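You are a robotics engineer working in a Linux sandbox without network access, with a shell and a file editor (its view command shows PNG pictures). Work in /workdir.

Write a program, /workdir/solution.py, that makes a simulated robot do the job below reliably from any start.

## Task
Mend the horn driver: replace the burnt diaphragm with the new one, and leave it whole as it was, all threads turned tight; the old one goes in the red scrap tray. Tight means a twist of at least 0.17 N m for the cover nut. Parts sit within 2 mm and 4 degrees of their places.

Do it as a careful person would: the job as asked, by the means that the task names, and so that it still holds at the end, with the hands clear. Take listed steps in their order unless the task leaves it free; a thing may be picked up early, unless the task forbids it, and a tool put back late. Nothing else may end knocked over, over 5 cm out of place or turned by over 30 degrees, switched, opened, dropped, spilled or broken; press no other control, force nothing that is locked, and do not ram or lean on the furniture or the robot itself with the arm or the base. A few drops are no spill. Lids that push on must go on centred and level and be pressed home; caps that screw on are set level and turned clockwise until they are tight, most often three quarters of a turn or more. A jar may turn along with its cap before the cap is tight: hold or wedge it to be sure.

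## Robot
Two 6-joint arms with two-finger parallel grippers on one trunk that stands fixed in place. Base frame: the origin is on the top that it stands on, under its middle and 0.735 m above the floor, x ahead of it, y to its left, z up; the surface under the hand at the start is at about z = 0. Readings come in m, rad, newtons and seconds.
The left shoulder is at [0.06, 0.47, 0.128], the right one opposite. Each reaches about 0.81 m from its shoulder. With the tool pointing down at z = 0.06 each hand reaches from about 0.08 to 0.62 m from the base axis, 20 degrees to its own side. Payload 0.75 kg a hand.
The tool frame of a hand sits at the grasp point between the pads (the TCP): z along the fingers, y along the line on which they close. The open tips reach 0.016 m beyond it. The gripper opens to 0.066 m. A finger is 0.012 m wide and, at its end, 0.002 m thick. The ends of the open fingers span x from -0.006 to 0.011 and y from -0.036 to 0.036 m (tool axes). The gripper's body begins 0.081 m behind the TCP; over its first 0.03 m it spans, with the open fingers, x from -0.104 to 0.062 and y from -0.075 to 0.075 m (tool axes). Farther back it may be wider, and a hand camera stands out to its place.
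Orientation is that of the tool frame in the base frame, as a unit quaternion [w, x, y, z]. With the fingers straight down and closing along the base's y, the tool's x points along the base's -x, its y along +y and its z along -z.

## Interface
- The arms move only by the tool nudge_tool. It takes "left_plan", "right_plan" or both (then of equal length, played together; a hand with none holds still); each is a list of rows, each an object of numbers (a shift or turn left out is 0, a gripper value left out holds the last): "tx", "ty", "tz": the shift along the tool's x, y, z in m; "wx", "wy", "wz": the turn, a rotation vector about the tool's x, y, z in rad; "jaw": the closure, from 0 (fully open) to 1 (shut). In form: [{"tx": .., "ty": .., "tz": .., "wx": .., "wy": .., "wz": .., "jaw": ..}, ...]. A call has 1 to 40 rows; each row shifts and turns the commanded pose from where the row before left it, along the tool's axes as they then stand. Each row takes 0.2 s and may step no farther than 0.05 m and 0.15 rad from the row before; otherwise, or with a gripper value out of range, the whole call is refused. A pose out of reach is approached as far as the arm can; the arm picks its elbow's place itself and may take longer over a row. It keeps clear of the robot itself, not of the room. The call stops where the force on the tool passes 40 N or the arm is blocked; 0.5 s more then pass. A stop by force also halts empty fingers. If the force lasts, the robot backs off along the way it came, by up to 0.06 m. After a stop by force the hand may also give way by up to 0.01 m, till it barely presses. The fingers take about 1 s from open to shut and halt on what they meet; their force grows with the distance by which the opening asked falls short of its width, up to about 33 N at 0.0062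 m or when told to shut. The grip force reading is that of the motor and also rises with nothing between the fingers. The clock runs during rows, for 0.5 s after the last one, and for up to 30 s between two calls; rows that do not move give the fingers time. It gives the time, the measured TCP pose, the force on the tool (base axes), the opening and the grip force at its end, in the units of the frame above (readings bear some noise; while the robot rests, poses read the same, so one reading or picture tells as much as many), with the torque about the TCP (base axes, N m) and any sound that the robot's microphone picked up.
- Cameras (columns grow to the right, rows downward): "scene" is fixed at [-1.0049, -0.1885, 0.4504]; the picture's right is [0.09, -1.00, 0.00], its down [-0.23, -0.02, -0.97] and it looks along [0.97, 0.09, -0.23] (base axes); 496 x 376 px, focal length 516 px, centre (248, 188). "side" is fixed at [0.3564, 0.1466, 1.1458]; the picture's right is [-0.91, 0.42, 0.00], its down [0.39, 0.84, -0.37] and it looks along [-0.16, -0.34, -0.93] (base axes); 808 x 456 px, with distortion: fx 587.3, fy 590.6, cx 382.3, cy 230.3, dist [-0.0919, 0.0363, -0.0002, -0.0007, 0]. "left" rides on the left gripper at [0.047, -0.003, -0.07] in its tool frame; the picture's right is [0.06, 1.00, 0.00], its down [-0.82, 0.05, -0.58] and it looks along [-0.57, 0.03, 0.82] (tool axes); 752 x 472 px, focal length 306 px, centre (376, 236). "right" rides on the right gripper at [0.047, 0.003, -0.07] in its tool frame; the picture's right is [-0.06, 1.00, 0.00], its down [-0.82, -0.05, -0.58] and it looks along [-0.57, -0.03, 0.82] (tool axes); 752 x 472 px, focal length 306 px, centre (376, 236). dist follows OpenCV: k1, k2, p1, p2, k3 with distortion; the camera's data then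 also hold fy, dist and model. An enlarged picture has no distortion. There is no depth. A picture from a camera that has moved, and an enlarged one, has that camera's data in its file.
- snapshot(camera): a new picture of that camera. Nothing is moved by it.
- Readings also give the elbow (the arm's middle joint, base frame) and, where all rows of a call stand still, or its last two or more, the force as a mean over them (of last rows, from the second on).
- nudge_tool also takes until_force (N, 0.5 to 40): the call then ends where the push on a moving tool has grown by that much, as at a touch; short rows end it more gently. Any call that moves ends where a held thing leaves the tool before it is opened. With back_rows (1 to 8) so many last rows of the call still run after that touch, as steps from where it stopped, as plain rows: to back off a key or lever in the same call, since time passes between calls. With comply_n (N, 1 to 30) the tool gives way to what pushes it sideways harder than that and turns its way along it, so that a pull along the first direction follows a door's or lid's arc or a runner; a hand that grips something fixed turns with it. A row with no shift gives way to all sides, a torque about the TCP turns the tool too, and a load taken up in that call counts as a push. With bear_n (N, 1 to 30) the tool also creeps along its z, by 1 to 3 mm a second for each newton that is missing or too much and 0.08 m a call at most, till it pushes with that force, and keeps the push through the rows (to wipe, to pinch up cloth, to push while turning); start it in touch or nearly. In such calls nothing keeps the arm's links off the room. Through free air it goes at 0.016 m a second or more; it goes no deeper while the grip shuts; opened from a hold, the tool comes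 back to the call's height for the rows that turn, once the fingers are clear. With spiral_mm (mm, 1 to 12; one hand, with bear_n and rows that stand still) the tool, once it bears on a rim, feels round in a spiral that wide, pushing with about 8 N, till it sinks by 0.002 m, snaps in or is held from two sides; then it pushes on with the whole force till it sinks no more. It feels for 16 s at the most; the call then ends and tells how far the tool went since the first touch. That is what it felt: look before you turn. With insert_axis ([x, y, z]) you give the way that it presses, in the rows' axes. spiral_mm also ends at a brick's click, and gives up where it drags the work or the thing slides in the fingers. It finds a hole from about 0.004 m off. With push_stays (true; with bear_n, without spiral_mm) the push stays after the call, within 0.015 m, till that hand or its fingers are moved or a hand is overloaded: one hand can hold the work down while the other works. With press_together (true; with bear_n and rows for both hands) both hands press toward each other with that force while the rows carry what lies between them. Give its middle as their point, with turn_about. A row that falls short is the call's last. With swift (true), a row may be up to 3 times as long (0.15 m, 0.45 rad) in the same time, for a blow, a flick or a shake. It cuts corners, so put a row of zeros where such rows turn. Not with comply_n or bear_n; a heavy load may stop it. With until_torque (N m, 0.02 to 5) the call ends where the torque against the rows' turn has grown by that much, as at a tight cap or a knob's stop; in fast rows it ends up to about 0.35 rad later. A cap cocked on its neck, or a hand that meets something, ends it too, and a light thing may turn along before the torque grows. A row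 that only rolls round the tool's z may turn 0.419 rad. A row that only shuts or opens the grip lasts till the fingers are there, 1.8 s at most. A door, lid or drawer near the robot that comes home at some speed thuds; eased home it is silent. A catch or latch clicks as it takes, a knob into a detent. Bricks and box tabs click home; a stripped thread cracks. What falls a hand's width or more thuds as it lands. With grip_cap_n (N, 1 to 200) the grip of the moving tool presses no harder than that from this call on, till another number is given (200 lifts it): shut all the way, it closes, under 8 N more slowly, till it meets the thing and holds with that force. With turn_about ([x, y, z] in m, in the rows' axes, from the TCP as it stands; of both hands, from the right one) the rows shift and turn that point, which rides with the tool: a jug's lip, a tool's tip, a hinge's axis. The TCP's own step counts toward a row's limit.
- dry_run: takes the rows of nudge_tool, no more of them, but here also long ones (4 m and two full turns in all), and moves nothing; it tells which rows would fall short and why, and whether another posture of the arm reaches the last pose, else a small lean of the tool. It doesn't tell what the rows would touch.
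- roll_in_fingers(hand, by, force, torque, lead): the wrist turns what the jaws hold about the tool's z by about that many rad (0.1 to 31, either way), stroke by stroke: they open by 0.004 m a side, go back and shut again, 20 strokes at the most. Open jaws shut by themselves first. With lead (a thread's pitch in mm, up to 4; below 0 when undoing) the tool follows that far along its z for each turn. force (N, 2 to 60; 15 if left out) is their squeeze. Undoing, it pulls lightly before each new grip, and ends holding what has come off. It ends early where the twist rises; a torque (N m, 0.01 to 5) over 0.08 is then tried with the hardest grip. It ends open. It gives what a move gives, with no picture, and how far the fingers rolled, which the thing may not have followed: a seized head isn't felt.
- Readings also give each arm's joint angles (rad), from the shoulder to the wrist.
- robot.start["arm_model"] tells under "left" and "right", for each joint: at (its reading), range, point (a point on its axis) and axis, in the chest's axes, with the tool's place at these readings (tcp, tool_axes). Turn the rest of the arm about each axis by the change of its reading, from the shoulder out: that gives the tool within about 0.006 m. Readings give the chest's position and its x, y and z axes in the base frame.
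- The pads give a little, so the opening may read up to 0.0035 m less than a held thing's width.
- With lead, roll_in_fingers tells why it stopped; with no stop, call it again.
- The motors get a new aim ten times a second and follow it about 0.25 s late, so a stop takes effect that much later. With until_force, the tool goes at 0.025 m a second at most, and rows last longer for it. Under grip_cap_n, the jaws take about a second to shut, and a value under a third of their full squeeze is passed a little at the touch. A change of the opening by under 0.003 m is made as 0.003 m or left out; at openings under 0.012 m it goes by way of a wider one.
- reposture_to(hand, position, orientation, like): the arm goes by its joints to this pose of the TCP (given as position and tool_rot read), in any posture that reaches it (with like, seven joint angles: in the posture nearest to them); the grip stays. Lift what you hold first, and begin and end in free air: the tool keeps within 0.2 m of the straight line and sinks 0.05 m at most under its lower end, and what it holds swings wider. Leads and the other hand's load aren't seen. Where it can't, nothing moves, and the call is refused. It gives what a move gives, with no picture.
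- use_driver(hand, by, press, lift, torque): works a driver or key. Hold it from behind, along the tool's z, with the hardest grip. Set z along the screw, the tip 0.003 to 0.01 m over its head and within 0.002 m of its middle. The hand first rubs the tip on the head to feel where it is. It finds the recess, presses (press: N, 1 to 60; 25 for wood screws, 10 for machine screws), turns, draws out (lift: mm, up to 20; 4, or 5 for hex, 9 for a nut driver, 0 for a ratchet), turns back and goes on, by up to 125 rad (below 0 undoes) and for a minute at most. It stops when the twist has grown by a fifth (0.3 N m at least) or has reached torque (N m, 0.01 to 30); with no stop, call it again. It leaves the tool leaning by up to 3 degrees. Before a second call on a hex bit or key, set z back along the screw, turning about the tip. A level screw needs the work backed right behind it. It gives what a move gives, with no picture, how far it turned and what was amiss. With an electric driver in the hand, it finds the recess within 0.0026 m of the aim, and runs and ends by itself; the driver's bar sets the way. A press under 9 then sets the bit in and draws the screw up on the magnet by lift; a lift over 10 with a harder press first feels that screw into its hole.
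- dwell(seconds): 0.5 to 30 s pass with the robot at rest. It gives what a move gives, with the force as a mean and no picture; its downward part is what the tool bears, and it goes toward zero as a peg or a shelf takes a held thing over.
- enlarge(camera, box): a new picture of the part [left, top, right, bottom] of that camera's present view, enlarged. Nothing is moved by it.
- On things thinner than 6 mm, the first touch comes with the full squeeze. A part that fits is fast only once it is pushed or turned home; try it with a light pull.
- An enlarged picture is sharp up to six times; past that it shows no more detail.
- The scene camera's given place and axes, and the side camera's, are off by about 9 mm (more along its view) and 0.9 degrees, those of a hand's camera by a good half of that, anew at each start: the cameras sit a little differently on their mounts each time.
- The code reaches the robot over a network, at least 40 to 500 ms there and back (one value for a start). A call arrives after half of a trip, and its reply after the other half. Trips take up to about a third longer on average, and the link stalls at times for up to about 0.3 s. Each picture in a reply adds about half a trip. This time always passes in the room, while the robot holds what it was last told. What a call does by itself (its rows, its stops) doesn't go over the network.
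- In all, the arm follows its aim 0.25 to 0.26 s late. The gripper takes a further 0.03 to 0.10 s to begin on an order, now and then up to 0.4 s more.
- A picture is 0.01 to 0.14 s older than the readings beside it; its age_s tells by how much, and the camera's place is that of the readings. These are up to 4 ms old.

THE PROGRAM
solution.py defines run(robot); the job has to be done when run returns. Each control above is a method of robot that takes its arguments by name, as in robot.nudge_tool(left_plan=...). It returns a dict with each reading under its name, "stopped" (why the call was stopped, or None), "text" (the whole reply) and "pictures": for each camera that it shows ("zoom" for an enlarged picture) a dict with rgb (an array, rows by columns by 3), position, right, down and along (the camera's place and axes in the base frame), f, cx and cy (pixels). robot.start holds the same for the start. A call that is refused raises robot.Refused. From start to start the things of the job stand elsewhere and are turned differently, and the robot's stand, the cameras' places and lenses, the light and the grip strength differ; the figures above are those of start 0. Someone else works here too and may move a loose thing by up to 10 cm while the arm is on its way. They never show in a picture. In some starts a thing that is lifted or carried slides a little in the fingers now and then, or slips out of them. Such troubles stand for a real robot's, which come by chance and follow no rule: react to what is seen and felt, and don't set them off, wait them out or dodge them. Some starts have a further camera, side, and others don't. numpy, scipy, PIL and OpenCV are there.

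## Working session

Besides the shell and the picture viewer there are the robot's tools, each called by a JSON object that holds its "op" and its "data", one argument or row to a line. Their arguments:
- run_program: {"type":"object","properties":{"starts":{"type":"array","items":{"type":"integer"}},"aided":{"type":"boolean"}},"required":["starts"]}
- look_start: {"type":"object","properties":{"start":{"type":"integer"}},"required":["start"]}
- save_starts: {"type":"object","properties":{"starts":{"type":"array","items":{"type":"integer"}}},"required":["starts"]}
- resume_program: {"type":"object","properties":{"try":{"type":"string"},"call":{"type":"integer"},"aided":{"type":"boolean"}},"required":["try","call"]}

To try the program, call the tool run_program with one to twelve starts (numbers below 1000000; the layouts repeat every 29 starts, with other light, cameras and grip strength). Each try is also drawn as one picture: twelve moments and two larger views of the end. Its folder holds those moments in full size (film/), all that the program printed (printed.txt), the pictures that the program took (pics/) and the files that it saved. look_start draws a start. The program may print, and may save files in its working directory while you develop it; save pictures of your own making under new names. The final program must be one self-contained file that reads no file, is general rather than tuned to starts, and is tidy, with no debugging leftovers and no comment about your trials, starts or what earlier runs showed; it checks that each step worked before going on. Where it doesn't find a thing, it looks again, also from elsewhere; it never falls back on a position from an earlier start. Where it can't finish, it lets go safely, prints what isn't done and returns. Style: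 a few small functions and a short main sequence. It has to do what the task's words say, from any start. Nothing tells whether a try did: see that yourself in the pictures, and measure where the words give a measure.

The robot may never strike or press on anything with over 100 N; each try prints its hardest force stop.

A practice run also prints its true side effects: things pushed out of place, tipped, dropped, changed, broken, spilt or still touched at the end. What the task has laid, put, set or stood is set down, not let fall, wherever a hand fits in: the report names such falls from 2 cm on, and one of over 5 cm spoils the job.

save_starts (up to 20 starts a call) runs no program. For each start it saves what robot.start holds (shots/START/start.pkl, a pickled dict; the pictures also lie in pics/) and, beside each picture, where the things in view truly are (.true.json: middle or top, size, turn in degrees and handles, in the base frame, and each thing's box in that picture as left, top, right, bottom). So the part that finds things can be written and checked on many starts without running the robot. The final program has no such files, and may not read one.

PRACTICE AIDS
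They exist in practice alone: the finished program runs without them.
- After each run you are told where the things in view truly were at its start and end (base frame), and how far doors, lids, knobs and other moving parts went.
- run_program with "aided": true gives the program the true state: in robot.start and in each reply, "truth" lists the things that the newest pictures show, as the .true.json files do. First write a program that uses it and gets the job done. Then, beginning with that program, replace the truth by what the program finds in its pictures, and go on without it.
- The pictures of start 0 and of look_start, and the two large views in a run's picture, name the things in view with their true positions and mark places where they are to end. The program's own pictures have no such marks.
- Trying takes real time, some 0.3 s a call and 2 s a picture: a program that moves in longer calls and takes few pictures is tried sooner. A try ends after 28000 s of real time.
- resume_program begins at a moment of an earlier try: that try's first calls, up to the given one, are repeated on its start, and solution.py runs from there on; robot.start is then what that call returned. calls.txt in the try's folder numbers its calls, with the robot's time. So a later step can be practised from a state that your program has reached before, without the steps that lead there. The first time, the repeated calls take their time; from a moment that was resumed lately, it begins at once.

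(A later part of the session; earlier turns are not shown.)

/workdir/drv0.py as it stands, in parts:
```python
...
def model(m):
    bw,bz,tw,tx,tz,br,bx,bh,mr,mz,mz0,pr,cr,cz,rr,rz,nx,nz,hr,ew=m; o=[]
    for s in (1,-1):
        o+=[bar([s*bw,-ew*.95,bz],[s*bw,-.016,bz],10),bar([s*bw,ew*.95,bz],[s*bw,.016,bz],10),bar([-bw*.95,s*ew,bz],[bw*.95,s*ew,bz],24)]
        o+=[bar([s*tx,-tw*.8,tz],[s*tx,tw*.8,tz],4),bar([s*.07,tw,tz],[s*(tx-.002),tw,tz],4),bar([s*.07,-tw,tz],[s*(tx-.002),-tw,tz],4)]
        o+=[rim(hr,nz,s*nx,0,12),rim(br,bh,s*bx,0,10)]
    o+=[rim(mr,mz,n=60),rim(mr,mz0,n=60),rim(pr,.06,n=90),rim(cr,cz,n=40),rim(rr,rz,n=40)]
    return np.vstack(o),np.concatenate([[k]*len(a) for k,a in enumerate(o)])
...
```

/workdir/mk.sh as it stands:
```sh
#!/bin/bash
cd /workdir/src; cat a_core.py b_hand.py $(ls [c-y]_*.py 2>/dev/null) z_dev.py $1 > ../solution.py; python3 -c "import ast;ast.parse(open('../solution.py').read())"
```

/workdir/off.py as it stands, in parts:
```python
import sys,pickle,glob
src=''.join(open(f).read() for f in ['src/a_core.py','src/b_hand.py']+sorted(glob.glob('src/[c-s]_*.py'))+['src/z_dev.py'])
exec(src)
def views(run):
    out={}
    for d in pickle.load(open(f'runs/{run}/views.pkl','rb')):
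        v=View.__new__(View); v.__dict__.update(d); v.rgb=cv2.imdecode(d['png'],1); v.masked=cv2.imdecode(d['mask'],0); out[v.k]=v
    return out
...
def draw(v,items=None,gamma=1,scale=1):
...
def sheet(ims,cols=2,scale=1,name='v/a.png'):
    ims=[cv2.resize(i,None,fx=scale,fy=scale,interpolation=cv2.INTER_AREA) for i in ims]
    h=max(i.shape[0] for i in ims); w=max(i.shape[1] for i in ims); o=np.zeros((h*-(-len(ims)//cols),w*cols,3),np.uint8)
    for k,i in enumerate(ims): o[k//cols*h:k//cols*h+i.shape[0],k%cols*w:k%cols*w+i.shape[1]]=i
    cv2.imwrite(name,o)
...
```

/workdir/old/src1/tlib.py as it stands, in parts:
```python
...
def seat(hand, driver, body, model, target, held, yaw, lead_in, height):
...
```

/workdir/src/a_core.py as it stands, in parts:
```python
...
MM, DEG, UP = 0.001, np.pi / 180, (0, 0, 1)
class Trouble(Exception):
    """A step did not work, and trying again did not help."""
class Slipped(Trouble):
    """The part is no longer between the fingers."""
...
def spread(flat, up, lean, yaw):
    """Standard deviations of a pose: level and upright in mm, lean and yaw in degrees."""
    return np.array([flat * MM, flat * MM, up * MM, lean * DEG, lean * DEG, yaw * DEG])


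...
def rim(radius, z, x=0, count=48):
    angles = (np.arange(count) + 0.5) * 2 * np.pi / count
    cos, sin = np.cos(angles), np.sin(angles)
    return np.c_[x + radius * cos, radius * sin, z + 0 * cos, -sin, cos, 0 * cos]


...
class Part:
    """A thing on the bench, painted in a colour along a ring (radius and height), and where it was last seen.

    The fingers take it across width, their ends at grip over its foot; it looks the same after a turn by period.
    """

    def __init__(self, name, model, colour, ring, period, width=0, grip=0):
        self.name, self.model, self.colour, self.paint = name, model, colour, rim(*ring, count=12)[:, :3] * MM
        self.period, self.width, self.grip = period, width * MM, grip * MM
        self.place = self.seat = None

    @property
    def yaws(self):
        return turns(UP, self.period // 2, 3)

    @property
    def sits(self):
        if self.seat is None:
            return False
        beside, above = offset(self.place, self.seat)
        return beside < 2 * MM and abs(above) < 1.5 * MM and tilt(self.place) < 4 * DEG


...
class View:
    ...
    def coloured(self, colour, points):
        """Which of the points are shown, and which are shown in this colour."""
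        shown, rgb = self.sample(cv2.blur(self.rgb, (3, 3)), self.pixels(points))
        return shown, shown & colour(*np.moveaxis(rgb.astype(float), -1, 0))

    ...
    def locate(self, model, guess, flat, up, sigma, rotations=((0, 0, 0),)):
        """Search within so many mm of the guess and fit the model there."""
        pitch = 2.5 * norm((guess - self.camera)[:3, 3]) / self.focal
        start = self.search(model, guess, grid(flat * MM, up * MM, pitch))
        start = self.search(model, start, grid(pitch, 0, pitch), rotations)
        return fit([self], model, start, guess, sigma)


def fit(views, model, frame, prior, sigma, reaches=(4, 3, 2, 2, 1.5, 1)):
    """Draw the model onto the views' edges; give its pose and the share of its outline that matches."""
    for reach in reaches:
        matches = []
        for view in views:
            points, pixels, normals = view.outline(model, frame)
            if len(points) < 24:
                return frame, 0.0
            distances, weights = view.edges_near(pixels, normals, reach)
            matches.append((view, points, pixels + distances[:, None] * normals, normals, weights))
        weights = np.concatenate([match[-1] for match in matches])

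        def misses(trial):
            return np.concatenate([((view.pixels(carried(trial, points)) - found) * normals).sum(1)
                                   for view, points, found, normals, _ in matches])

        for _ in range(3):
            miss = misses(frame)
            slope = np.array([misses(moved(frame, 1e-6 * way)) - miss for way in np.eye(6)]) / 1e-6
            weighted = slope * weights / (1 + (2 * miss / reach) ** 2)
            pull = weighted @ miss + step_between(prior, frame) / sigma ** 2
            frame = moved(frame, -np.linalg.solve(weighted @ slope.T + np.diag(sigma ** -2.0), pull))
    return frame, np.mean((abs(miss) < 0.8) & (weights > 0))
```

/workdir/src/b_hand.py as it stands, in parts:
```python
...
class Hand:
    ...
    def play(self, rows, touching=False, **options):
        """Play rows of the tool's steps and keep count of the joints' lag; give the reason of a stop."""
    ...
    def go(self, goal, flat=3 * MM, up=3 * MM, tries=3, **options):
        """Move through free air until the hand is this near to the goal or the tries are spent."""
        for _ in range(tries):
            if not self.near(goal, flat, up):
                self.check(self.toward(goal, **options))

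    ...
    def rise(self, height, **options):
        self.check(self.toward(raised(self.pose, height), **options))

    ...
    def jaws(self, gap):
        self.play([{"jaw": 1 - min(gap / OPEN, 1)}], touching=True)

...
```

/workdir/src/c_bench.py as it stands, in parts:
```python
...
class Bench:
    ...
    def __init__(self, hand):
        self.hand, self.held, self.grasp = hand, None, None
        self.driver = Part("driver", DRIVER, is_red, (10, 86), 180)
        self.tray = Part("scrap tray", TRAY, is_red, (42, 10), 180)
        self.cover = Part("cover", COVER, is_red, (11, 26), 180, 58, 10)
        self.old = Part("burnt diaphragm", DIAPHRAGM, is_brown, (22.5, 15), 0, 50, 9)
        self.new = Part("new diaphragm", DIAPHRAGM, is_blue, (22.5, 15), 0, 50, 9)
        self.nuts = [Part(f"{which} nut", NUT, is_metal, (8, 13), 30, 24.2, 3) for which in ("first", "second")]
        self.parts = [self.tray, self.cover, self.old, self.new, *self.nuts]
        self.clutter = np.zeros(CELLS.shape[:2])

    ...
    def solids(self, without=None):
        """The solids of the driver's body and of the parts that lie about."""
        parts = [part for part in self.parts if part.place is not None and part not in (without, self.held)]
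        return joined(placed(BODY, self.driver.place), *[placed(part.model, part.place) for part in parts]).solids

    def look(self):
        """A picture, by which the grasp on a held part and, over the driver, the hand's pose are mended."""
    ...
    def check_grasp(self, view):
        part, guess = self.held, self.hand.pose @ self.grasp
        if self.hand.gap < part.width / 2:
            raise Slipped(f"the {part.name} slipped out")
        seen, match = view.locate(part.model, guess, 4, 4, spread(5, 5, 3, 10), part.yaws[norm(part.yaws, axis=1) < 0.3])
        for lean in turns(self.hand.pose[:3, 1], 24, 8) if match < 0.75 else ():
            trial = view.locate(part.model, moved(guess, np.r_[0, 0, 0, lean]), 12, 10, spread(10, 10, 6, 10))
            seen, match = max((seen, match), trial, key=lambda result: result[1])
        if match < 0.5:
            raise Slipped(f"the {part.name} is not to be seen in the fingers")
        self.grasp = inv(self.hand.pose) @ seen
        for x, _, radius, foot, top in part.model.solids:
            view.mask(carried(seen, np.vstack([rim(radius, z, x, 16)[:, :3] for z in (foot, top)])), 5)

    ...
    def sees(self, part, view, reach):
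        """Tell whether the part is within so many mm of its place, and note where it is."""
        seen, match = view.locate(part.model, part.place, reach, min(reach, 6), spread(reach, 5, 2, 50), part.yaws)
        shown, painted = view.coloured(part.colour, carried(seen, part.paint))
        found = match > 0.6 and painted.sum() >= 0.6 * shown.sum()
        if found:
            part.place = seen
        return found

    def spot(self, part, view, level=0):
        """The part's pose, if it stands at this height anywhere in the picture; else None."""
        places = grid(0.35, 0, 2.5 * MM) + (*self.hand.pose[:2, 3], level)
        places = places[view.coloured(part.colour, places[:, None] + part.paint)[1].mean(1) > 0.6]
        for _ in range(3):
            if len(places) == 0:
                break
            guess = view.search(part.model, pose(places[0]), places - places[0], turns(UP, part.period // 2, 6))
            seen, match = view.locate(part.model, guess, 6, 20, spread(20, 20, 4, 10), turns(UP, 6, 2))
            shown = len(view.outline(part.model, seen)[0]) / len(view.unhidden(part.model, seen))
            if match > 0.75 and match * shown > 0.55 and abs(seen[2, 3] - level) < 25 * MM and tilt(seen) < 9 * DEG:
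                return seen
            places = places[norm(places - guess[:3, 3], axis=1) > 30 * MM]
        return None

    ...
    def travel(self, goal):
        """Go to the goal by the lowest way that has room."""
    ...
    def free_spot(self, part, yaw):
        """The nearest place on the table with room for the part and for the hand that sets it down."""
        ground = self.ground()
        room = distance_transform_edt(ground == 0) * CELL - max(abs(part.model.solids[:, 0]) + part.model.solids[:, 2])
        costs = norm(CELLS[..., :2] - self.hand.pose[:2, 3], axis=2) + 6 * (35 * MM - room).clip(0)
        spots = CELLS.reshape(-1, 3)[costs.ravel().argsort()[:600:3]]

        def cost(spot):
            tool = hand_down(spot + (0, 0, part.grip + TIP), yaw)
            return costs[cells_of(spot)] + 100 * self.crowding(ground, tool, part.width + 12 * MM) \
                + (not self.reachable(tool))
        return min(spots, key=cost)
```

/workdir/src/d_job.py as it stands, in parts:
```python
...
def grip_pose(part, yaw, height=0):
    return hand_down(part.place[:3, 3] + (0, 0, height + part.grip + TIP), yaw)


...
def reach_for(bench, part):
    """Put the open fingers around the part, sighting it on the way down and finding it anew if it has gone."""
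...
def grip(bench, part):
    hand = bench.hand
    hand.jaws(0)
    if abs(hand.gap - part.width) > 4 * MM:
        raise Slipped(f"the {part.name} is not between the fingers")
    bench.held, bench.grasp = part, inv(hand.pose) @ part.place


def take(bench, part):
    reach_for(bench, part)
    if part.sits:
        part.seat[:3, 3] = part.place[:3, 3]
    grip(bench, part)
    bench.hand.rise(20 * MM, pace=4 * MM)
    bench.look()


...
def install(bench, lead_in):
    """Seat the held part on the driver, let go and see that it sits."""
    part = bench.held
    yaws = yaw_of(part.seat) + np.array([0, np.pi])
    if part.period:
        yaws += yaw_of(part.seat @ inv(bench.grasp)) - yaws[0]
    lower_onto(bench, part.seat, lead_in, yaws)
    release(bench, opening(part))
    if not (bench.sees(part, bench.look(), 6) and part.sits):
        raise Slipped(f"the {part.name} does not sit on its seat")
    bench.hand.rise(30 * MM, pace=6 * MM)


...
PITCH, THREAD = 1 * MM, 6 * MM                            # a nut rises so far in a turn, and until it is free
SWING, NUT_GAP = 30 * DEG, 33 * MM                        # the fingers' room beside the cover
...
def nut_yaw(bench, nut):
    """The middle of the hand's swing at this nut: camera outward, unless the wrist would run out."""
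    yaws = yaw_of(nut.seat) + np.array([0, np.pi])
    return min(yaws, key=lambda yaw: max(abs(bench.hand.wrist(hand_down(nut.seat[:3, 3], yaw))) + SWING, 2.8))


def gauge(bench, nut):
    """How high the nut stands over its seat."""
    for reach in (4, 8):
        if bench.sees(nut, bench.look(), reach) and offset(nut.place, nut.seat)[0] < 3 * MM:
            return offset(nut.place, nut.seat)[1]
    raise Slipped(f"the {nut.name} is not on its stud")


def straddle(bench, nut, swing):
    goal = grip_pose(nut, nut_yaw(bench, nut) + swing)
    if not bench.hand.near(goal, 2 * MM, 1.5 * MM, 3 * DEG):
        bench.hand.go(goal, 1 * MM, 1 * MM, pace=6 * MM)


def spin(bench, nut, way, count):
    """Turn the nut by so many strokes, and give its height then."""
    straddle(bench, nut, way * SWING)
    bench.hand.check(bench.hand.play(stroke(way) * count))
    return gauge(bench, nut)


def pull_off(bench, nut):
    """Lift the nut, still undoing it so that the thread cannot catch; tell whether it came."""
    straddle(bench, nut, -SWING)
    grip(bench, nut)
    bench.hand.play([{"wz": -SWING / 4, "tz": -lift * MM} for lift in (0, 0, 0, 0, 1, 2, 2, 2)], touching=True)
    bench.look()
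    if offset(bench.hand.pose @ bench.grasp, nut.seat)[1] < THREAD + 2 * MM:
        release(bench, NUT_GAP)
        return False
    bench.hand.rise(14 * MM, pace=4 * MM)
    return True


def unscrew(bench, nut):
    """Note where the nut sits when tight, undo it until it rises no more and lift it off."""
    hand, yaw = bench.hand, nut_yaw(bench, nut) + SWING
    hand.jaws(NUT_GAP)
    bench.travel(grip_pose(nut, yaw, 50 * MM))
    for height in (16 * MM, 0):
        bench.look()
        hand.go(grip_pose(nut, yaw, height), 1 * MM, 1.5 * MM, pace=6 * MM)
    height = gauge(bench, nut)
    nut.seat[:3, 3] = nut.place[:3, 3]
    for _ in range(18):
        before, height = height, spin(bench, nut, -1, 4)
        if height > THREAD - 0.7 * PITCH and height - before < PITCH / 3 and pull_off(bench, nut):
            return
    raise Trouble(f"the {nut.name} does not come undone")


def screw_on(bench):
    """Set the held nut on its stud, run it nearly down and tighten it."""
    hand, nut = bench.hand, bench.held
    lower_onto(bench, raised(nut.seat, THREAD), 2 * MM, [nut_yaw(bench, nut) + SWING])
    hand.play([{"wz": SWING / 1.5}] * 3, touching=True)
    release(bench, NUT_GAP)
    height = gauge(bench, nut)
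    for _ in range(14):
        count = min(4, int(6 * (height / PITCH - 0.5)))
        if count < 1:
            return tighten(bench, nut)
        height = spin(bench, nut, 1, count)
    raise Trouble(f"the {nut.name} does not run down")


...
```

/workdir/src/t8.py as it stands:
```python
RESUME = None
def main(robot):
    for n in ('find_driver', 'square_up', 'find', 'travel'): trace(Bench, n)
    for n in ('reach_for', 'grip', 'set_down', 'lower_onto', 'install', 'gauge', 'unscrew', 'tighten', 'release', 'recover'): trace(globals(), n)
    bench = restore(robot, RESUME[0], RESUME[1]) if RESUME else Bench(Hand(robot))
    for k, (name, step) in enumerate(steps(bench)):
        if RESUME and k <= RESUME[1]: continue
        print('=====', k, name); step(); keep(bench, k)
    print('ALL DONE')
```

View /workdir/v/a.png

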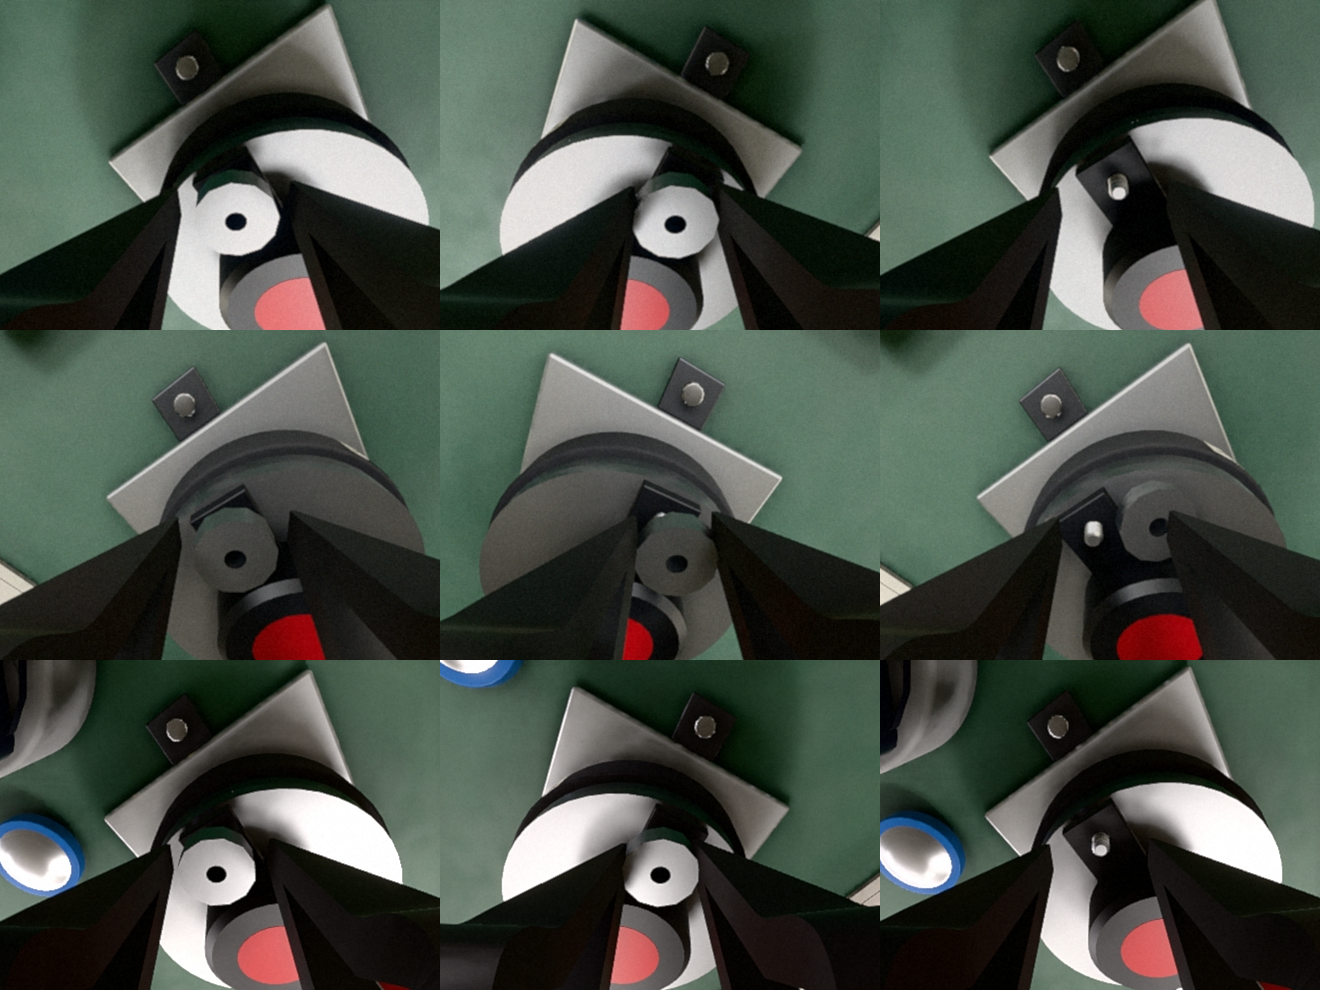

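```bash
cd /workdir && grep -v "sight_driver" runs/016_start26/trace.txt | sed -n '/grip first nut/,/install RAISED/p' | grep -v "gauge\|sees NUT 4" | cut -c1-175 | head -90
```

```text
60 grip first nut t 196.9 [ 181.08 -112.84   91.26] yaw -75 F [0.5, 1.3, 0.1] gap 0.0237 err [-1.12 -0.04 -0.34] mm [-1.15 -0.87 -1.86] deg
    62 check_grasp NUT 4 0.98 [-0.16  0.17 -0.07] mm [-1.22 -0.18  0.84] deg at [ 179.51 -114.53   74.28]
63 unscrew first nut t 202.2 [ 182.11 -113.46  110.86] yaw -15 F [-0.1, 0.0, -4.8] gap 0.0237 err [-0.79  0.04 -0.14] mm [-0.96 -0.53 -1.91] deg
66 travel  t 208.2 [117.41 -43.26  51.76] yaw -16 F [-0.4, 1.5, 3.0] gap 0.0237 err [-0.79  0.04 -0.14] mm [-0.96 -0.53 -1.91] deg
    68 check_grasp NUT 4 1.0 [ 0.07 -0.09 -0.21] mm [-0.22  0.11 -0.07] deg at [116.07 -44.47   7.88]
70 release  t 215.0 [115.01 -44.06  19.86] yaw -15 F [0.0, -0.3, 0.0] gap 0.0357 err [-0.79  0.04 -0.14] mm [-0.96 -0.53 -1.91] deg
    72 sees NUT 6 1.0 [-0.66  0.28  0.43] mm [-0.72 -0.    0.05] deg at [112.83 -43.32   0.82]
72 set_down  t 217.2 [114.51 -43.16  55.86] yaw -15 F [-0.5, -0.7, -4.0] gap 0.0357 err [-0.79  0.04 -0.14] mm [-0.96 -0.53 -1.91] deg
CHECKPOINT 1 72
===== 2 take off the second nut
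76 travel  t 228.8 [ 242.51 -175.36  134.86] yaw 165 F [-1.5, -2.6, -3.0] gap 0.0327 err [-0.79  0.04 -0.14] mm [-0.96 -0.53 -1.91] deg
112 grip second nut t 383.2 [ 243.44 -175.93   92.79] yaw 105 F [0.3, 0.8, -0.7] gap 0.0228 err [-1.56 -0.03 -0.21] mm [-1.26 -0.01 -1.98] deg
    114 check_grasp NUT 4 0.91 [-1.26  0.17 -0.27] mm [-0.2  -0.25 -9.17] deg at [ 238.79 -177.54   74.46]
115 unscrew second nut t 388.6 [ 242.98 -176.78  112.66] yaw 164 F [0.3, 0.4, -4.7] gap 0.0225 err [-1.82  0.42 -0.04] mm [-1.41 -0.3  -1.63] deg
119 travel  t 396.1 [ 233.08 -279.08   51.36] yaw 164 F [1.1, 0.7, 1.5] gap 0.0225 err [-1.82  0.42 -0.04] mm [-1.41 -0.3  -1.63] deg
    121 check_grasp NUT 4 0.98 [ 0.35 -0.07  0.37] mm [ 0.09 -0.52 -1.38] deg at [ 231.02 -279.34    9.25]
123 release  t 403.7 [ 233.18 -280.28   20.56] yaw 164 F [0.0, 0.8, -0.2] gap 0.0363 err [-1.82  0.42 -0.04] mm [-1.41 -0.3  -1.63] deg
    125 sees NUT 6 0.97 [-0.31  0.4  -0.58] mm [-0.29  0.06 -0.33] deg at [ 230.22 -279.37   -0.32]
125 set_down  t 405.9 [ 234.48 -279.88   60.76] yaw 165 F [0.1, -0.2, -5.4] gap 0.0363 err [-1.82  0.42 -0.04] mm [-1.41 -0.3  -1.63] deg
CHECKPOINT 2 125
===== 3 take off the cover
129 travel  t 413.8 [ 211.08 -144.28  125.26] yaw 135 F [-2.4, -4.8, -1.7] gap 0.066 err [-1.82  0.42 -0.04] mm [-1.41 -0.3  -1.63] deg
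    130 sees COVER 15 0.79 [ 0.09 -0.11  0.36] mm [-0.06 -0.16  0.11] deg at [ 211.84 -142.88   60.36]
    134 sees COVER 5 0.89 [ 0.    0.02 -0.1 ] mm [ 0.09  0.07 -0.19] deg at [ 211.84 -142.86   60.26]
    136 sees COVER 4 0.9 [-0.01 -0.02 -0.05] mm [-0.07  0.03  0.02] deg at [ 211.83 -142.89   60.21]
136 reach_for cover t 422.0 [ 212.16 -142.88   85.63] yaw 135 F [0.1, 0.2, 3.6] gap 0.066 err [-1.04 -0.38 -0.47] mm [-1.43 -0.17 -1.84] deg
137 grip cover t 425.1 [ 211.66 -142.48   84.13] yaw 135 F [1.9, 2.0, 8.4] gap 0.057 err [-1.04 -0.38 -0.47] mm [-1.43 -0.17 -1.84] deg
    139 check_grasp COVER 4 0.91 [ 0.05  0.09 -0.18] mm [-0.13  0.   -0.04] deg at [ 211.69 -142.91   77.83]
142 travel  t 434.8 [  86.7  -269.2    54.18] yaw 136 F [-0.2, 1.0, 2.4] gap 0.057 err [-0.6  -0.2   0.18] mm [-1.36 -0.26 -1.74] deg
    144 check_grasp COVER 4 0.94 [-0.02  0.02 -0.  ] mm [-0.02  0.02  0.03] deg at [  85.82 -270.1     7.98]
146 release  t 442.0 [  84.8  -269.4    24.38] yaw 136 F [0.1, -1.7, 0.7] gap 0.066 err [-0.6  -0.2   0.18] mm [-1.36 -0.26 -1.74] deg
    148 sees COVER 6 0.84 [-0.56 -0.34  0.17] mm [-0.46  0.03  0.38] deg at [  84.53 -269.98    0.44]
148 set_down  t 444.4 [  84.4  -267.5    64.78] yaw 136 F [1.2, -0.9, -3.9] gap 0.066 err [-0.6  -0.2   0.18] mm [-1.36 -0.26 -1.74] deg
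CHECKPOINT 3 148
===== 4 scrap the burnt diaphragm
152 travel  t 452.5 [ 210.8  -141.7   118.48] yaw 135 F [0.7, 0.9, 2.8] gap 0.0621 err [-0.6  -0.2   0.18] mm [-1.36 -0.26 -1.74] deg
    153 sees DIAPHRAGM 15 0.92 [-0.03  0.11 -0.13] mm [-0.07 -0.42  0.09] deg at [ 211.72 -142.66   52.87]
    155 sees DIAPHRAGM 5 0.93 [-0.16  0.19  0.03] mm [0.39 0.55 1.6 ] deg at [ 211.56 -142.47   52.89]
    157 sees DIAPHRAGM 4 0.82 [-0.04  0.06 -0.01] mm [-0.12 -0.04  0.67] deg at [ 211.52 -142.41   52.88]
157 reach_for burnt diaphragm t 457.9 [ 211.22 -142.12   77.82] yaw 135 F [0.8, 1.2, 3.2] gap 0.0621 err [-1.08  0.28 -0.78] mm [-1.45 -0.23 -1.76] deg
158 grip burnt diaphragm t 460.5 [ 210.92 -141.82   76.22] yaw 135 F [0.9, 0.1, 7.1] gap 0.0483 err [-1.08  0.28 -0.78] mm [-1.45 -0.23 -1.76] deg
    160 check_grasp DIAPHRAGM 4 0.96 [-0.27  0.23 -0.5 ] mm [-0.15  0.01  0.  ] deg at [ 211.17 -142.16   70.48]
164 travel  t 472.0 [ 364.43 -302.92   94.8 ] yaw 45 F [2.0, 0.0, 2.4] gap 0.0483 err [-0.87 -0.22  0.  ] mm [-1.31 -0.31 -1.76] deg
    165 check_grasp DIAPHRAGM 4 0.83 [-0.04 -0.05 -0.04] mm [-0.24 -0.06 -0.01] deg at [ 364.04 -303.21   70.93]
    165 sees TRAY 15 1.0 [ 0.88 -1.91 -0.01] mm [ 0.03 -0.72  0.03] deg at [ 363.44 -305.71   -0.01]
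    167 check_grasp DIAPHRAGM 4 0.87 [-0.03 -0.04  0.01] mm [-0.17  0.07 -0.02] deg at [ 364.79 -304.92   12.54]
169 release  t 480.4 [ 365.73 -305.22   28.2 ] yaw 45 F [2.2, 1.9, 0.2] gap 0.0621 err [-0.87 -0.22  0.  ] mm [-1.31 -0.31 -1.76] deg
    171 sees DIAPHRAGM 6 0.92 [ 0.61  0.2  -0.04] mm [-0.24 -1.06  1.59] deg at [ 365.8  -305.5     4.09]
171 set_down  t 482.6 [ 366.33 -304.52   65.8 ] yaw 46 F [0.5, -0.6, -3.2] gap 0.0621 err [-0.87 -0.22  0.  ] mm [-1.31 -0.31 -1.76] deg
CHECKPOINT 4 171
===== 5 fit the new diaphragm
176 travel  t 494.3 [ 354.13 -148.52   66.6 ] yaw 180 F [1.4, 0.4, 2.4] gap 0.0621 err [-0.87 -0.22  0.  ] mm [-1.31 -0.31 -1.76] deg
    177 sees DIAPHRAGM 15 0.47 [ 2.03 -1.51  0.23] mm [ 0.11 -0.76 -2.65] deg at [ 354.68 -151.78    0.23]
    179 spot DIAPHRAGM 6 1.0 [ 0.35  0.35 -0.02] mm [ 0.06 -0.35 -0.  ] deg at [ 354.39 -151.58   -0.02]
179 find new diaphragm t 496.5 [ 351.53 -149.42   82.4 ] yaw 180 F [0.4, 0.1, -4.0] gap 0.0621 err [-0.87 -0.22  0.  ] mm [-1.31 -0.31 -1.76] deg
180 travel  t 499.6 [ 355.63 -150.32   67.4 ] yaw 180 F [1.4, 0.1, 2.4] gap 0.0621 err [-0.87 -0.22  0.  ] mm [-1.31 -0.31 -1.76] deg
    181 sees DIAPHRAGM 15 0.93 [-0.47  0.24  0.03] mm [ 0.12 -0.61 -2.67] deg at [ 353.92 -151.34    0.03]
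    184 sees DIAPHRAGM 5 0.96 [ 0.02 -0.38 -0.26] mm [0.03 0.22 2.53] deg at [ 353.94 -151.72   -0.23]
    186 sees DIAPHRAGM 4 0.26 [-0.24  0.21  0.26] mm [-0.19  0.16 13.63] deg at [ 353.7  -151.52    0.03]
    189 spot DIAPHRAGM 6 0.99 [ 0.1   0.54 -0.11] mm [-0.15 -0.38  0.  ] deg at [ 354.33 -151.58   -0.11]
189 find new diaphragm t 510.6 [ 354.23 -152.12   82.6 ] yaw 180 F [4.4, 4.8, -2.0] gap 0.0621 err [-0.87 -0.22  0.  ] mm [-1.31 -0.31 -1.76] deg
191 travel  t 514.8 [ 354.23 -150.72   66.3 ] yaw 180 F [1.3, 0.1, 3.0] gap 0.0621 err [-0.87 -0.22  0.  ] mm [-1.31 -0.31 -1.76] deg
    192 sees DIAPHRAGM 15 1.0 [ 0.03 -0.04 -0.07] mm [ 0.04 -0.4   1.04] deg at [ 354.36 -151.62   -0.07]
    195 sees DIAPHRAGM 5 1.0 [-0.35  0.11 -0.01] mm [ 0.2   0.09 -0.83] deg at [ 354.01 -151.51   -0.08]
    197 sees DIAPHRAGM 4 0.77 [-0.08 -0.28  0.21] mm [-0.26 -0.14  0.66] deg at [ 353.93 -151.79    0.13]
197 reach_for new diaphragm t 521.6 [ 354.33 -151.22   25.5 ] yaw -180 F [1.6, 2.0, 2.3] gap 0.0621 err [-0.87 -0.22  0.  ] mm [-1.31 -0.31 -1.76] deg
198 grip new diaphragm t 524.3 [ 354.13 -151.52   23.9 ] yaw 180 F [1.5, -0.1, 5.8] gap 0.048 err [-0.87 -0.22  0.  ] mm [-1.31 -0.31 -1.76] deg
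    200 check_grasp DIAPHRAGM 4 0.93 [ 0.18  0.41 -0.38] mm [ 0.4   0.43 -0.  ] deg at [ 353.46 -151.86   16.15]
204 travel  t 539.1 [ 211.03 -141.72   99.5 ] yaw -45 F [0.2, 0.9, 2.4] gap 0.048 err [-0.87 -0.22  0.  ] mm [-1.31 -0.31 -1.76] deg
    205 check_grasp DIAPHRAGM 4 0.81 [-0.19  0.13  0.19] mm [0.45 0.22 0.02] deg at [ 210.86 -141.49   75.54]
    207 check_grasp DIAPHRAGM 4 0.82 [ 0.01 -0.01 -0.01] mm [ 0.02 -0.05 -0.01] deg at [ 211.15 -141.8    62.77]
    209 check_grasp DIAPHRAGM 4 0.8 [ 0.01 -0.03 -0.03] mm [-0.03  0.06  0.01] deg at [ 211.95 -142.61   52.76]
209 lower_onto  t 545.4 [ 211.91 -142.21   76.91] yaw -45 F [1.1, 0.7, 9.7] gap 0.048 err [-1.29  0.19 -0.19] mm [-0.96 -0.36 -1.87] deg
210 release  t 547.6 [ 210.21 -143.41   76.51] yaw -45 F [-2.9, -5.1, 12.6] gap 0.0606 err [-1.29  0.19 -0.19] mm [-0.96 -0.36 -1.87] deg
    211 sees DIAPHRAGM 6 0.52 [ 0.22 -0.3  -0.59] mm [ 0.88  0.39 14.53] deg at [ 212.08 -142.57   52.31]
211 install RAISED Slipped('the new diaphragm does not sit on its seat') t 547.6 [ 210.43 -143.65   76.48] yaw -45 F [-2.9, -5.1, 12.6] gap 0.0606 err [-1.07 -0.05 -0.22] mm [
```

```bash
cd /workdir && grep -v "sight_driver" runs/016_start7/trace.txt | sed -n '/looking for it/,$p' | cut -c1-150 | head -40; python3 - <<'EOF'
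exec(open('off.py').read())
W=views('016_start7'); kw=[k for k in sorted(W) if k>84]; print(kw)
sheet([draw(W[k]) for k in kw[:6]],3,scale=.66)
EOF
```

```text
the first nut is not on its stud; looking for it
    87 spot NUT 6 0.91 [-30.21  46.04  65.92] mm [-1.89 -1.16  1.6 ] deg at [ 176.39 -112.67   65.92]
    87 spot NUT 6 0.3 [-3.47  1.84  4.68] mm [ 2.26 -0.95  0.07] deg at [353.14 -44.38   4.68]
    87 spot NUT 6 0.31 [ 0.94  1.64 16.65] mm [-0.14 -0.37  0.52] deg at [ 92.54 -19.58  16.65]
90 travel  t 246.3 [ 68.01 -99.21 180.82] yaw 44 F [0.1, -2.5, -2.9] gap 0.0659 err [ 2.51 -0.81 -3.58] mm [ 0.43 -3.89  3.28] deg
    91 spot NUT 6 0.75 [ 6.57  6.14 -4.73] mm [2.36 0.6  0.12] deg at [340.51 122.32  -4.73]
    91 spot NUT 6 0.69 [13.96  9.3  -8.48] mm [-2.03  2.34 -0.56] deg at [382.91 110.48  -8.48]
    91 spot NUT 6 0.42 [-7.52 -6.48  5.82] mm [ 4.93 -7.53 -0.09] deg at [343.93 167.2    5.82]
93 travel  t 255.7 [ 133.15 -119.11  181.26] yaw 104 F [1.2, 6.5, 2.0] gap 0.0659 err [ 0.95  2.09 -4.14] mm [ 0.71 -3.28  2.53] deg
    94 spot NUT 6 0.84 [-7.97 -6.68  8.53] mm [1.82 0.79 2.71] deg at [415.54  45.31   8.53]
94 find first nut t 255.7 [ 133.51 -123.    181.88] yaw 104 F [1.2, 6.5, 2.0] gap 0.0659 err [ 1.31 -1.8  -3.52] mm [ 0.12 -3.29  2.68] deg
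94 recover first nut t 255.7 [ 133.51 -123.    181.88] yaw 104 F [1.2, 6.5, 2.0] gap 0.0659 err [ 1.31 -1.8  -3.52] mm [ 0.12 -3.29  2.68] deg
103 travel  t 273.6 [335.51  -1.9  170.68] yaw -178 F [-2.6, -2.8, 2.5] gap 0.0356 err [ 1.31 -1.8  -3.52] mm [ 0.12 -3.29  2.68] deg
    104 sees NUT 15 0.0 [-10.37 -12.45  -4.15] mm [0. 0. 0.] deg at [405.17  32.86  -4.15]
    108 spot NUT 6 0.67 [-0.22 -0.61 -0.69] mm [0.94 0.84 0.42] deg at [68.29 50.48 -0.69]
    108 spot NUT 6 0.33 [ 0.43 11.23 10.22] mm [-2.21 -1.51  3.91] deg at [ 371.44 -222.67   10.22]
    108 spot NUT 6 0.38 [-0.59  0.99 -1.41] mm [ 0.04 -0.17 -1.63] deg at [377.92  37.09  -1.41]
108 find RAISED Trouble('the first nut is not to be found') t 277.6 [343.51   1.1  154.88] yaw -175 F [1.5, 3.8, 0.9] gap 0.036 err [ 1.31 -1.8  -3.52
108 reach_for RAISED Trouble('the first nut is not to be found') t 277.6 [343.51   1.1  154.88] yaw -175 F [1.5, 3.8, 0.9] gap 0.036 err [ 1.31 -1.8  
Traceback (most recent call last):
  File "solution.py", line 1072, in run
    try: main(spy)
         ~~~~^^^^^
  File "solution.py", line 1085, in main
    print('=====', k, name); step(); keep(bench, k)
                             ~~~~^^
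  File "solution.py", line 974, in move
    fetch(bench, part)
    ~~~~~^^^^^^^^^^^^^
  File "solution.py", line 775, in take
    reach_for(bench, part)
    ~~~~~~~~~^^^^^^^^^^^^^
  File "solution.py", line 1052, in g
    try: out = f(*a, **k)
               ~^^^^^^^^^
  File "solution.py", line 762, in reach_for
    bench.find(part, [bench.look()])
    ~~~~~~~~~~^^^^^^^^^^^^^^^^^^^^^^
  File "solution.py", line 1052, in g
    try: out = f(*a, **k)
[87, 91, 94, 104, 108]
```

View /workdir/v/a.png

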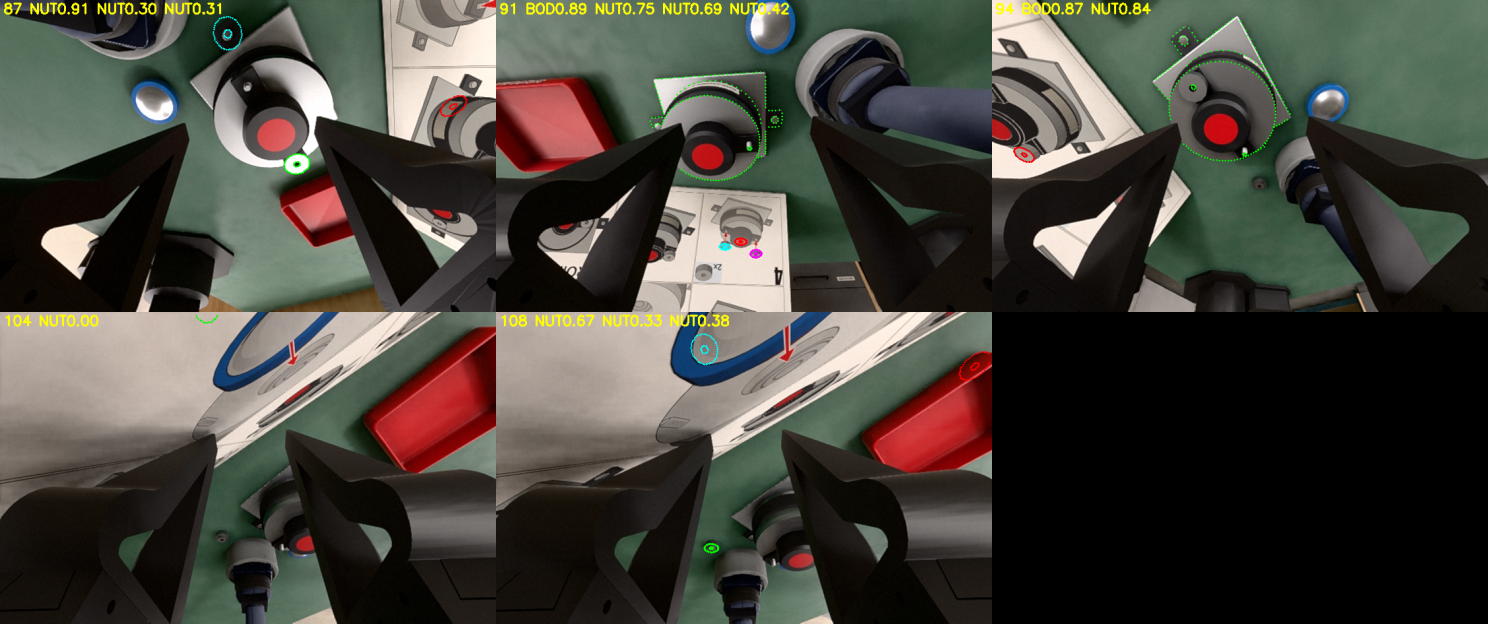

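```bash
cd /workdir && python3 - <<'EOF'
p='src/a_core.py'; s=open(p).read()
s=s.replace("        return fit([self], model, start, guess, sigma)","        return fit([self], model, start, start, sigma)")
s=s.replace('''    @property
    def yaws(self):''','''    @property
    def radius(self):
        return max(norm(self.model.solids[:, :2], axis=1) + self.model.solids[:, 2])

    @property
    def yaws(self):''')
open(p,'w').write(s)
p='src/c_bench.py'; s=open(p).read()
s=s.replace("spread(5, 5, 3, 10)","spread(5, 5, 3, 2)").replace("spread(10, 10, 6, 10)","spread(10, 10, 6, 2)").replace("spread(reach, 5, 2, 50)","spread(reach, 5, 2, 2)").replace("spread(20, 20, 4, 10)","spread(20, 20, 4, 2)")
s=s.replace('''        for _ in range(3):
            if len(places) == 0:''','''        shown, bare = view.coloured(is_table, places[:, None] + rim(part.radius + 12 * MM, 0, count=12)[:, :3])
        places = places[bare.sum(1) > 0.4 * shown.sum(1)]
        for _ in range(3):
            if len(places) == 0:''')
s=s.replace("- max(abs(part.model.solids[:, 0]) + part.model.solids[:, 2])","- part.radius")
s=s.replace('''is_brown, (22.5, 15), 0, 50, 9)''','''is_brown, (22.5, 15), 0, 50, 10.5)''').replace('''is_blue, (22.5, 15), 0, 50, 9)''','''is_blue, (22.5, 15), 0, 50, 10.5)''')
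open(p,'w').write(s)
p='src/d_job.py'; s=open(p).read()
a=s.index('def pull_off(bench, nut):'); b=s.index('def screw_on(bench):')
s=s[:a]+'''def unscrew(bench, nut):
    """Undo the nut until it rises no more, and lift it off, still turning so that the thread cannot catch."""
    hand, yaw = bench.hand, nut_yaw(bench, nut) + SWING
    hand.jaws(NUT_GAP)
    bench.travel(grip_pose(nut, yaw, 50 * MM))
    for height in (16 * MM, 0):
        bench.look()
        hand.go(grip_pose(nut, yaw, height), 1 * MM, 1.5 * MM, pace=6 * MM)
    height = gauge(bench, nut)
    note_seat(nut)
    for _ in range(16):
        before, height = height, spin(bench, nut, -1, 4)
        if height > THREAD - 0.7 * PITCH and height - before < PITCH / 3:
            break
    else:
        raise Trouble(f"the {nut.name} does not come undone")
    straddle(bench, nut, -SWING)
    grip(bench, nut)
    hand.play([{"wz": -SWING / 4, "tz": -lift * MM} for lift in (0, 0, 0, 2, 3, 4, 4, 4)], touching=True)
    hand.rise(8 * MM, pace=4 * MM)
    bench.look()


'''+s[b:]
s=s.replace('''def take(bench, part):
    reach_for(bench, part)
    if part.sits:
        part.seat[:3, 3] = part.place[:3, 3]
''','''def note_seat(part):
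    """Keep where a seated part is seen, so that the camera's bias cancels when it is put back."""
    if part.sits:
        part.seat[:3, 3] = part.place[:3, 3]


def take(bench, part):
    reach_for(bench, part)
    note_seat(part)
''')
s=s.replace('''    if not (bench.sees(part, bench.look(), 6) and part.sits):
        raise Slipped(f"the {part.name} does not sit on its seat")
    bench.hand.rise(30 * MM, pace=6 * MM)
''','''    bench.hand.rise(25 * MM, pace=6 * MM)
    if not (bench.sees(part, bench.look(), 6) and part.sits):
        raise Slipped(f"the {part.name} does not sit on its seat")
''')
open(p,'w').write(s)
EOF
./mk.sh t8.py
```

```text
(no output)
```

{"op": "run_program", "data": {
  "starts": [0,7,26,18,1,2,3,4],
  "aided": true
}}

```text
start 0: the program did not end by itself; ended at 288 s after 99 calls; force stops 0; side effects: none; picture: runs/017_start0/film.png
truly, at the start (base frame, m): new diaphragm middle [0.043, -0.093, 0.011], turned -90.0 degrees; back cover middle [0.216, -0.145, 0.073], turned -45.0 degrees; cover nut middle [0.185, -0.114, 0.072], turned -45.0 degrees; cover nut middle [0.247, -0.176, 0.072], turned -45.0 degrees; red scrap tray top [0.364, -0.308, 0.004], turned -45.0 degrees; red scrap tray middle [0.364, -0.308, 0.015], turned -45.0 degrees; leaflet middle [0.405, 0.004, 0.133], turned -39.0 degrees
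truly, at the end (base frame, m): new diaphragm middle [0.043, -0.093, 0.011], turned -90.0 degrees; back cover middle [0.216, -0.145, 0.073], turned -45.0 degrees; cover nut middle [0.114, -0.047, 0.007], turned 110.0 degrees; cover nut middle [0.247, -0.176, 0.076], turned 8.0 degrees; red scrap tray top [0.364, -0.308, 0.004], turned -45.0 degrees; red scrap tray middle [0.364, -0.308, 0.015], turned -45.0 degrees; leaflet middle [0.405, 0.004, 0.133], turned -39.0 degrees

start 7: the simulator could not run this start; take another

start 26: the simulator could not run this start; take another

start 18: the simulator could not run this start; take another

start 1: the simulator could not run this start; take another

start 2: the simulator could not run this start; take another

start 3: the simulator could not run this start; take another

start 4: the program ran to its end; ended at 794 s after 326 calls; force stops 2, the hardest at 43 N; side effects: hd cover is still touched; hd scrap is still touched; picture: runs/017_start4/film.png
truly, at the start (base frame, m): new diaphragm middle [0.02, -0.187, 0.011], turned -57.0 degrees; back cover middle [0.145, -0.074, 0.073], turned -45.0 degrees; cover nut middle [0.114, -0.043, 0.072], turned -45.0 degrees; cover nut middle [0.176, -0.105, 0.072], turned -45.0 degrees; red scrap tray top [0.293, -0.237, 0.004], turned -45.0 degrees; red scrap tray middle [0.293, -0.237, 0.015], turned -45.0 degrees; leaflet middle [0.29, 0.098, 0.133], turned -52.0 degrees
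truly, at the end (base frame, m): new diaphragm middle [0.145, -0.074, 0.064], turned -138.0 degrees; back cover middle [0.157, -0.069, 0.104], turned -40.0 degrees; cover nut middle [-0.073, -0.122, 0.007], turned 127.0 degrees; cover nut middle [0.164, -0.211, 0.007], turned -40.0 degrees; burnt diaphragm middle [0.293, -0.232, 0.015], turned -136.0 degrees; red scrap tray top [0.296, -0.232, 0.004], turned -45.0 degrees; leaflet middle [0.29, 0.098, 0.133], turned -52.0 degrees; red scrap tray middle [0.296, -0.232, 0.015], turned -45.0 degrees
  ! 78 stopped in row 1 (right hand): the held thing left the tool; the commanded pose is now the measured one ['stopped in row 1 (right hand): the he
78 travel RAISED Slipped('the part slipped out') t 196.6 [115.44 -50.28 113.32] yaw -15 F [0.3, 0.3, -0.3] gap 0.0 err [-1.26  1.12  2.52] mm [2.2  1.
the part slipped out; looking for it
  ! 322 stopped in row 7 (right hand): the force on the tool passed its limit at 41 N (the readings are from after the stop); the commanded pose is no
  ! 324 None ['stops so far: 1, the hardest at 41 N'] [-0.4, -5.0, 26.9] 0.0552
  ! 326 stopped in row 10 (right hand): the force on the tool passed its limit at 43 N (the readings are from after the stop); the commanded pose is n
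326 lower_onto RAISED Trouble('the hand met something') t 794.0 [159.49 -68.28 112.03] yaw -47 F [-0.7, -0.5, 4.6] gap 0.0552 err [4.09 4.42 9.53] mm 
326 install RAISED Trouble('the hand met something') t 794.0 [159.49 -68.28 112.03] yaw -47 F [-0.7, -0.5, 4.6] gap 0.0552 err [4.09 4.42 9.53] mm [-1
===== 6 put the cover on
<run_path>.Trouble: the hand met something
```

```bash
cd /workdir; ls runs/017_start7 runs/017_start0 runs/017_start4; tail -n 3 runs/017_start0/printed.txt runs/017_start7/printed.txt runs/017_start7/calls.txt 2>&1 | cut -c1-200; dmesg 2>/dev/null | tail -3; cat /sys/fs/cgroup/memory.events /sys/fs/cgroup/memory.max /sys/fs/cgroup/memory.peak 2>/dev/null; df -h /workdir | tail -1; du -sh runs
```

```text
runs/017_start0:
calls.txt
ck_0.pkl
ck_1.pkl
film
film.png
pics
printed.txt
solution.py
trace.txt

runs/017_start4:
calls.txt
ck_0.pkl
ck_1.pkl
ck_2.pkl
ck_3.pkl
ck_4.pkl
ck_5.pkl
film
film.png
log.pkl
pics
printed.txt
solution.py
trace.txt
views.pkl

runs/017_start7:
ck_0.pkl
ck_1.pkl
pics
printed.txt
solution.py
trace.txt
==> runs/017_start0/printed.txt <==

==> runs/017_start7/printed.txt <==
tail: cannot open 'runs/017_start7/calls.txt' for reading: No such file or directory
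/dev/vda        252G  3.2G   78G   4% /
1.4G	runs
```

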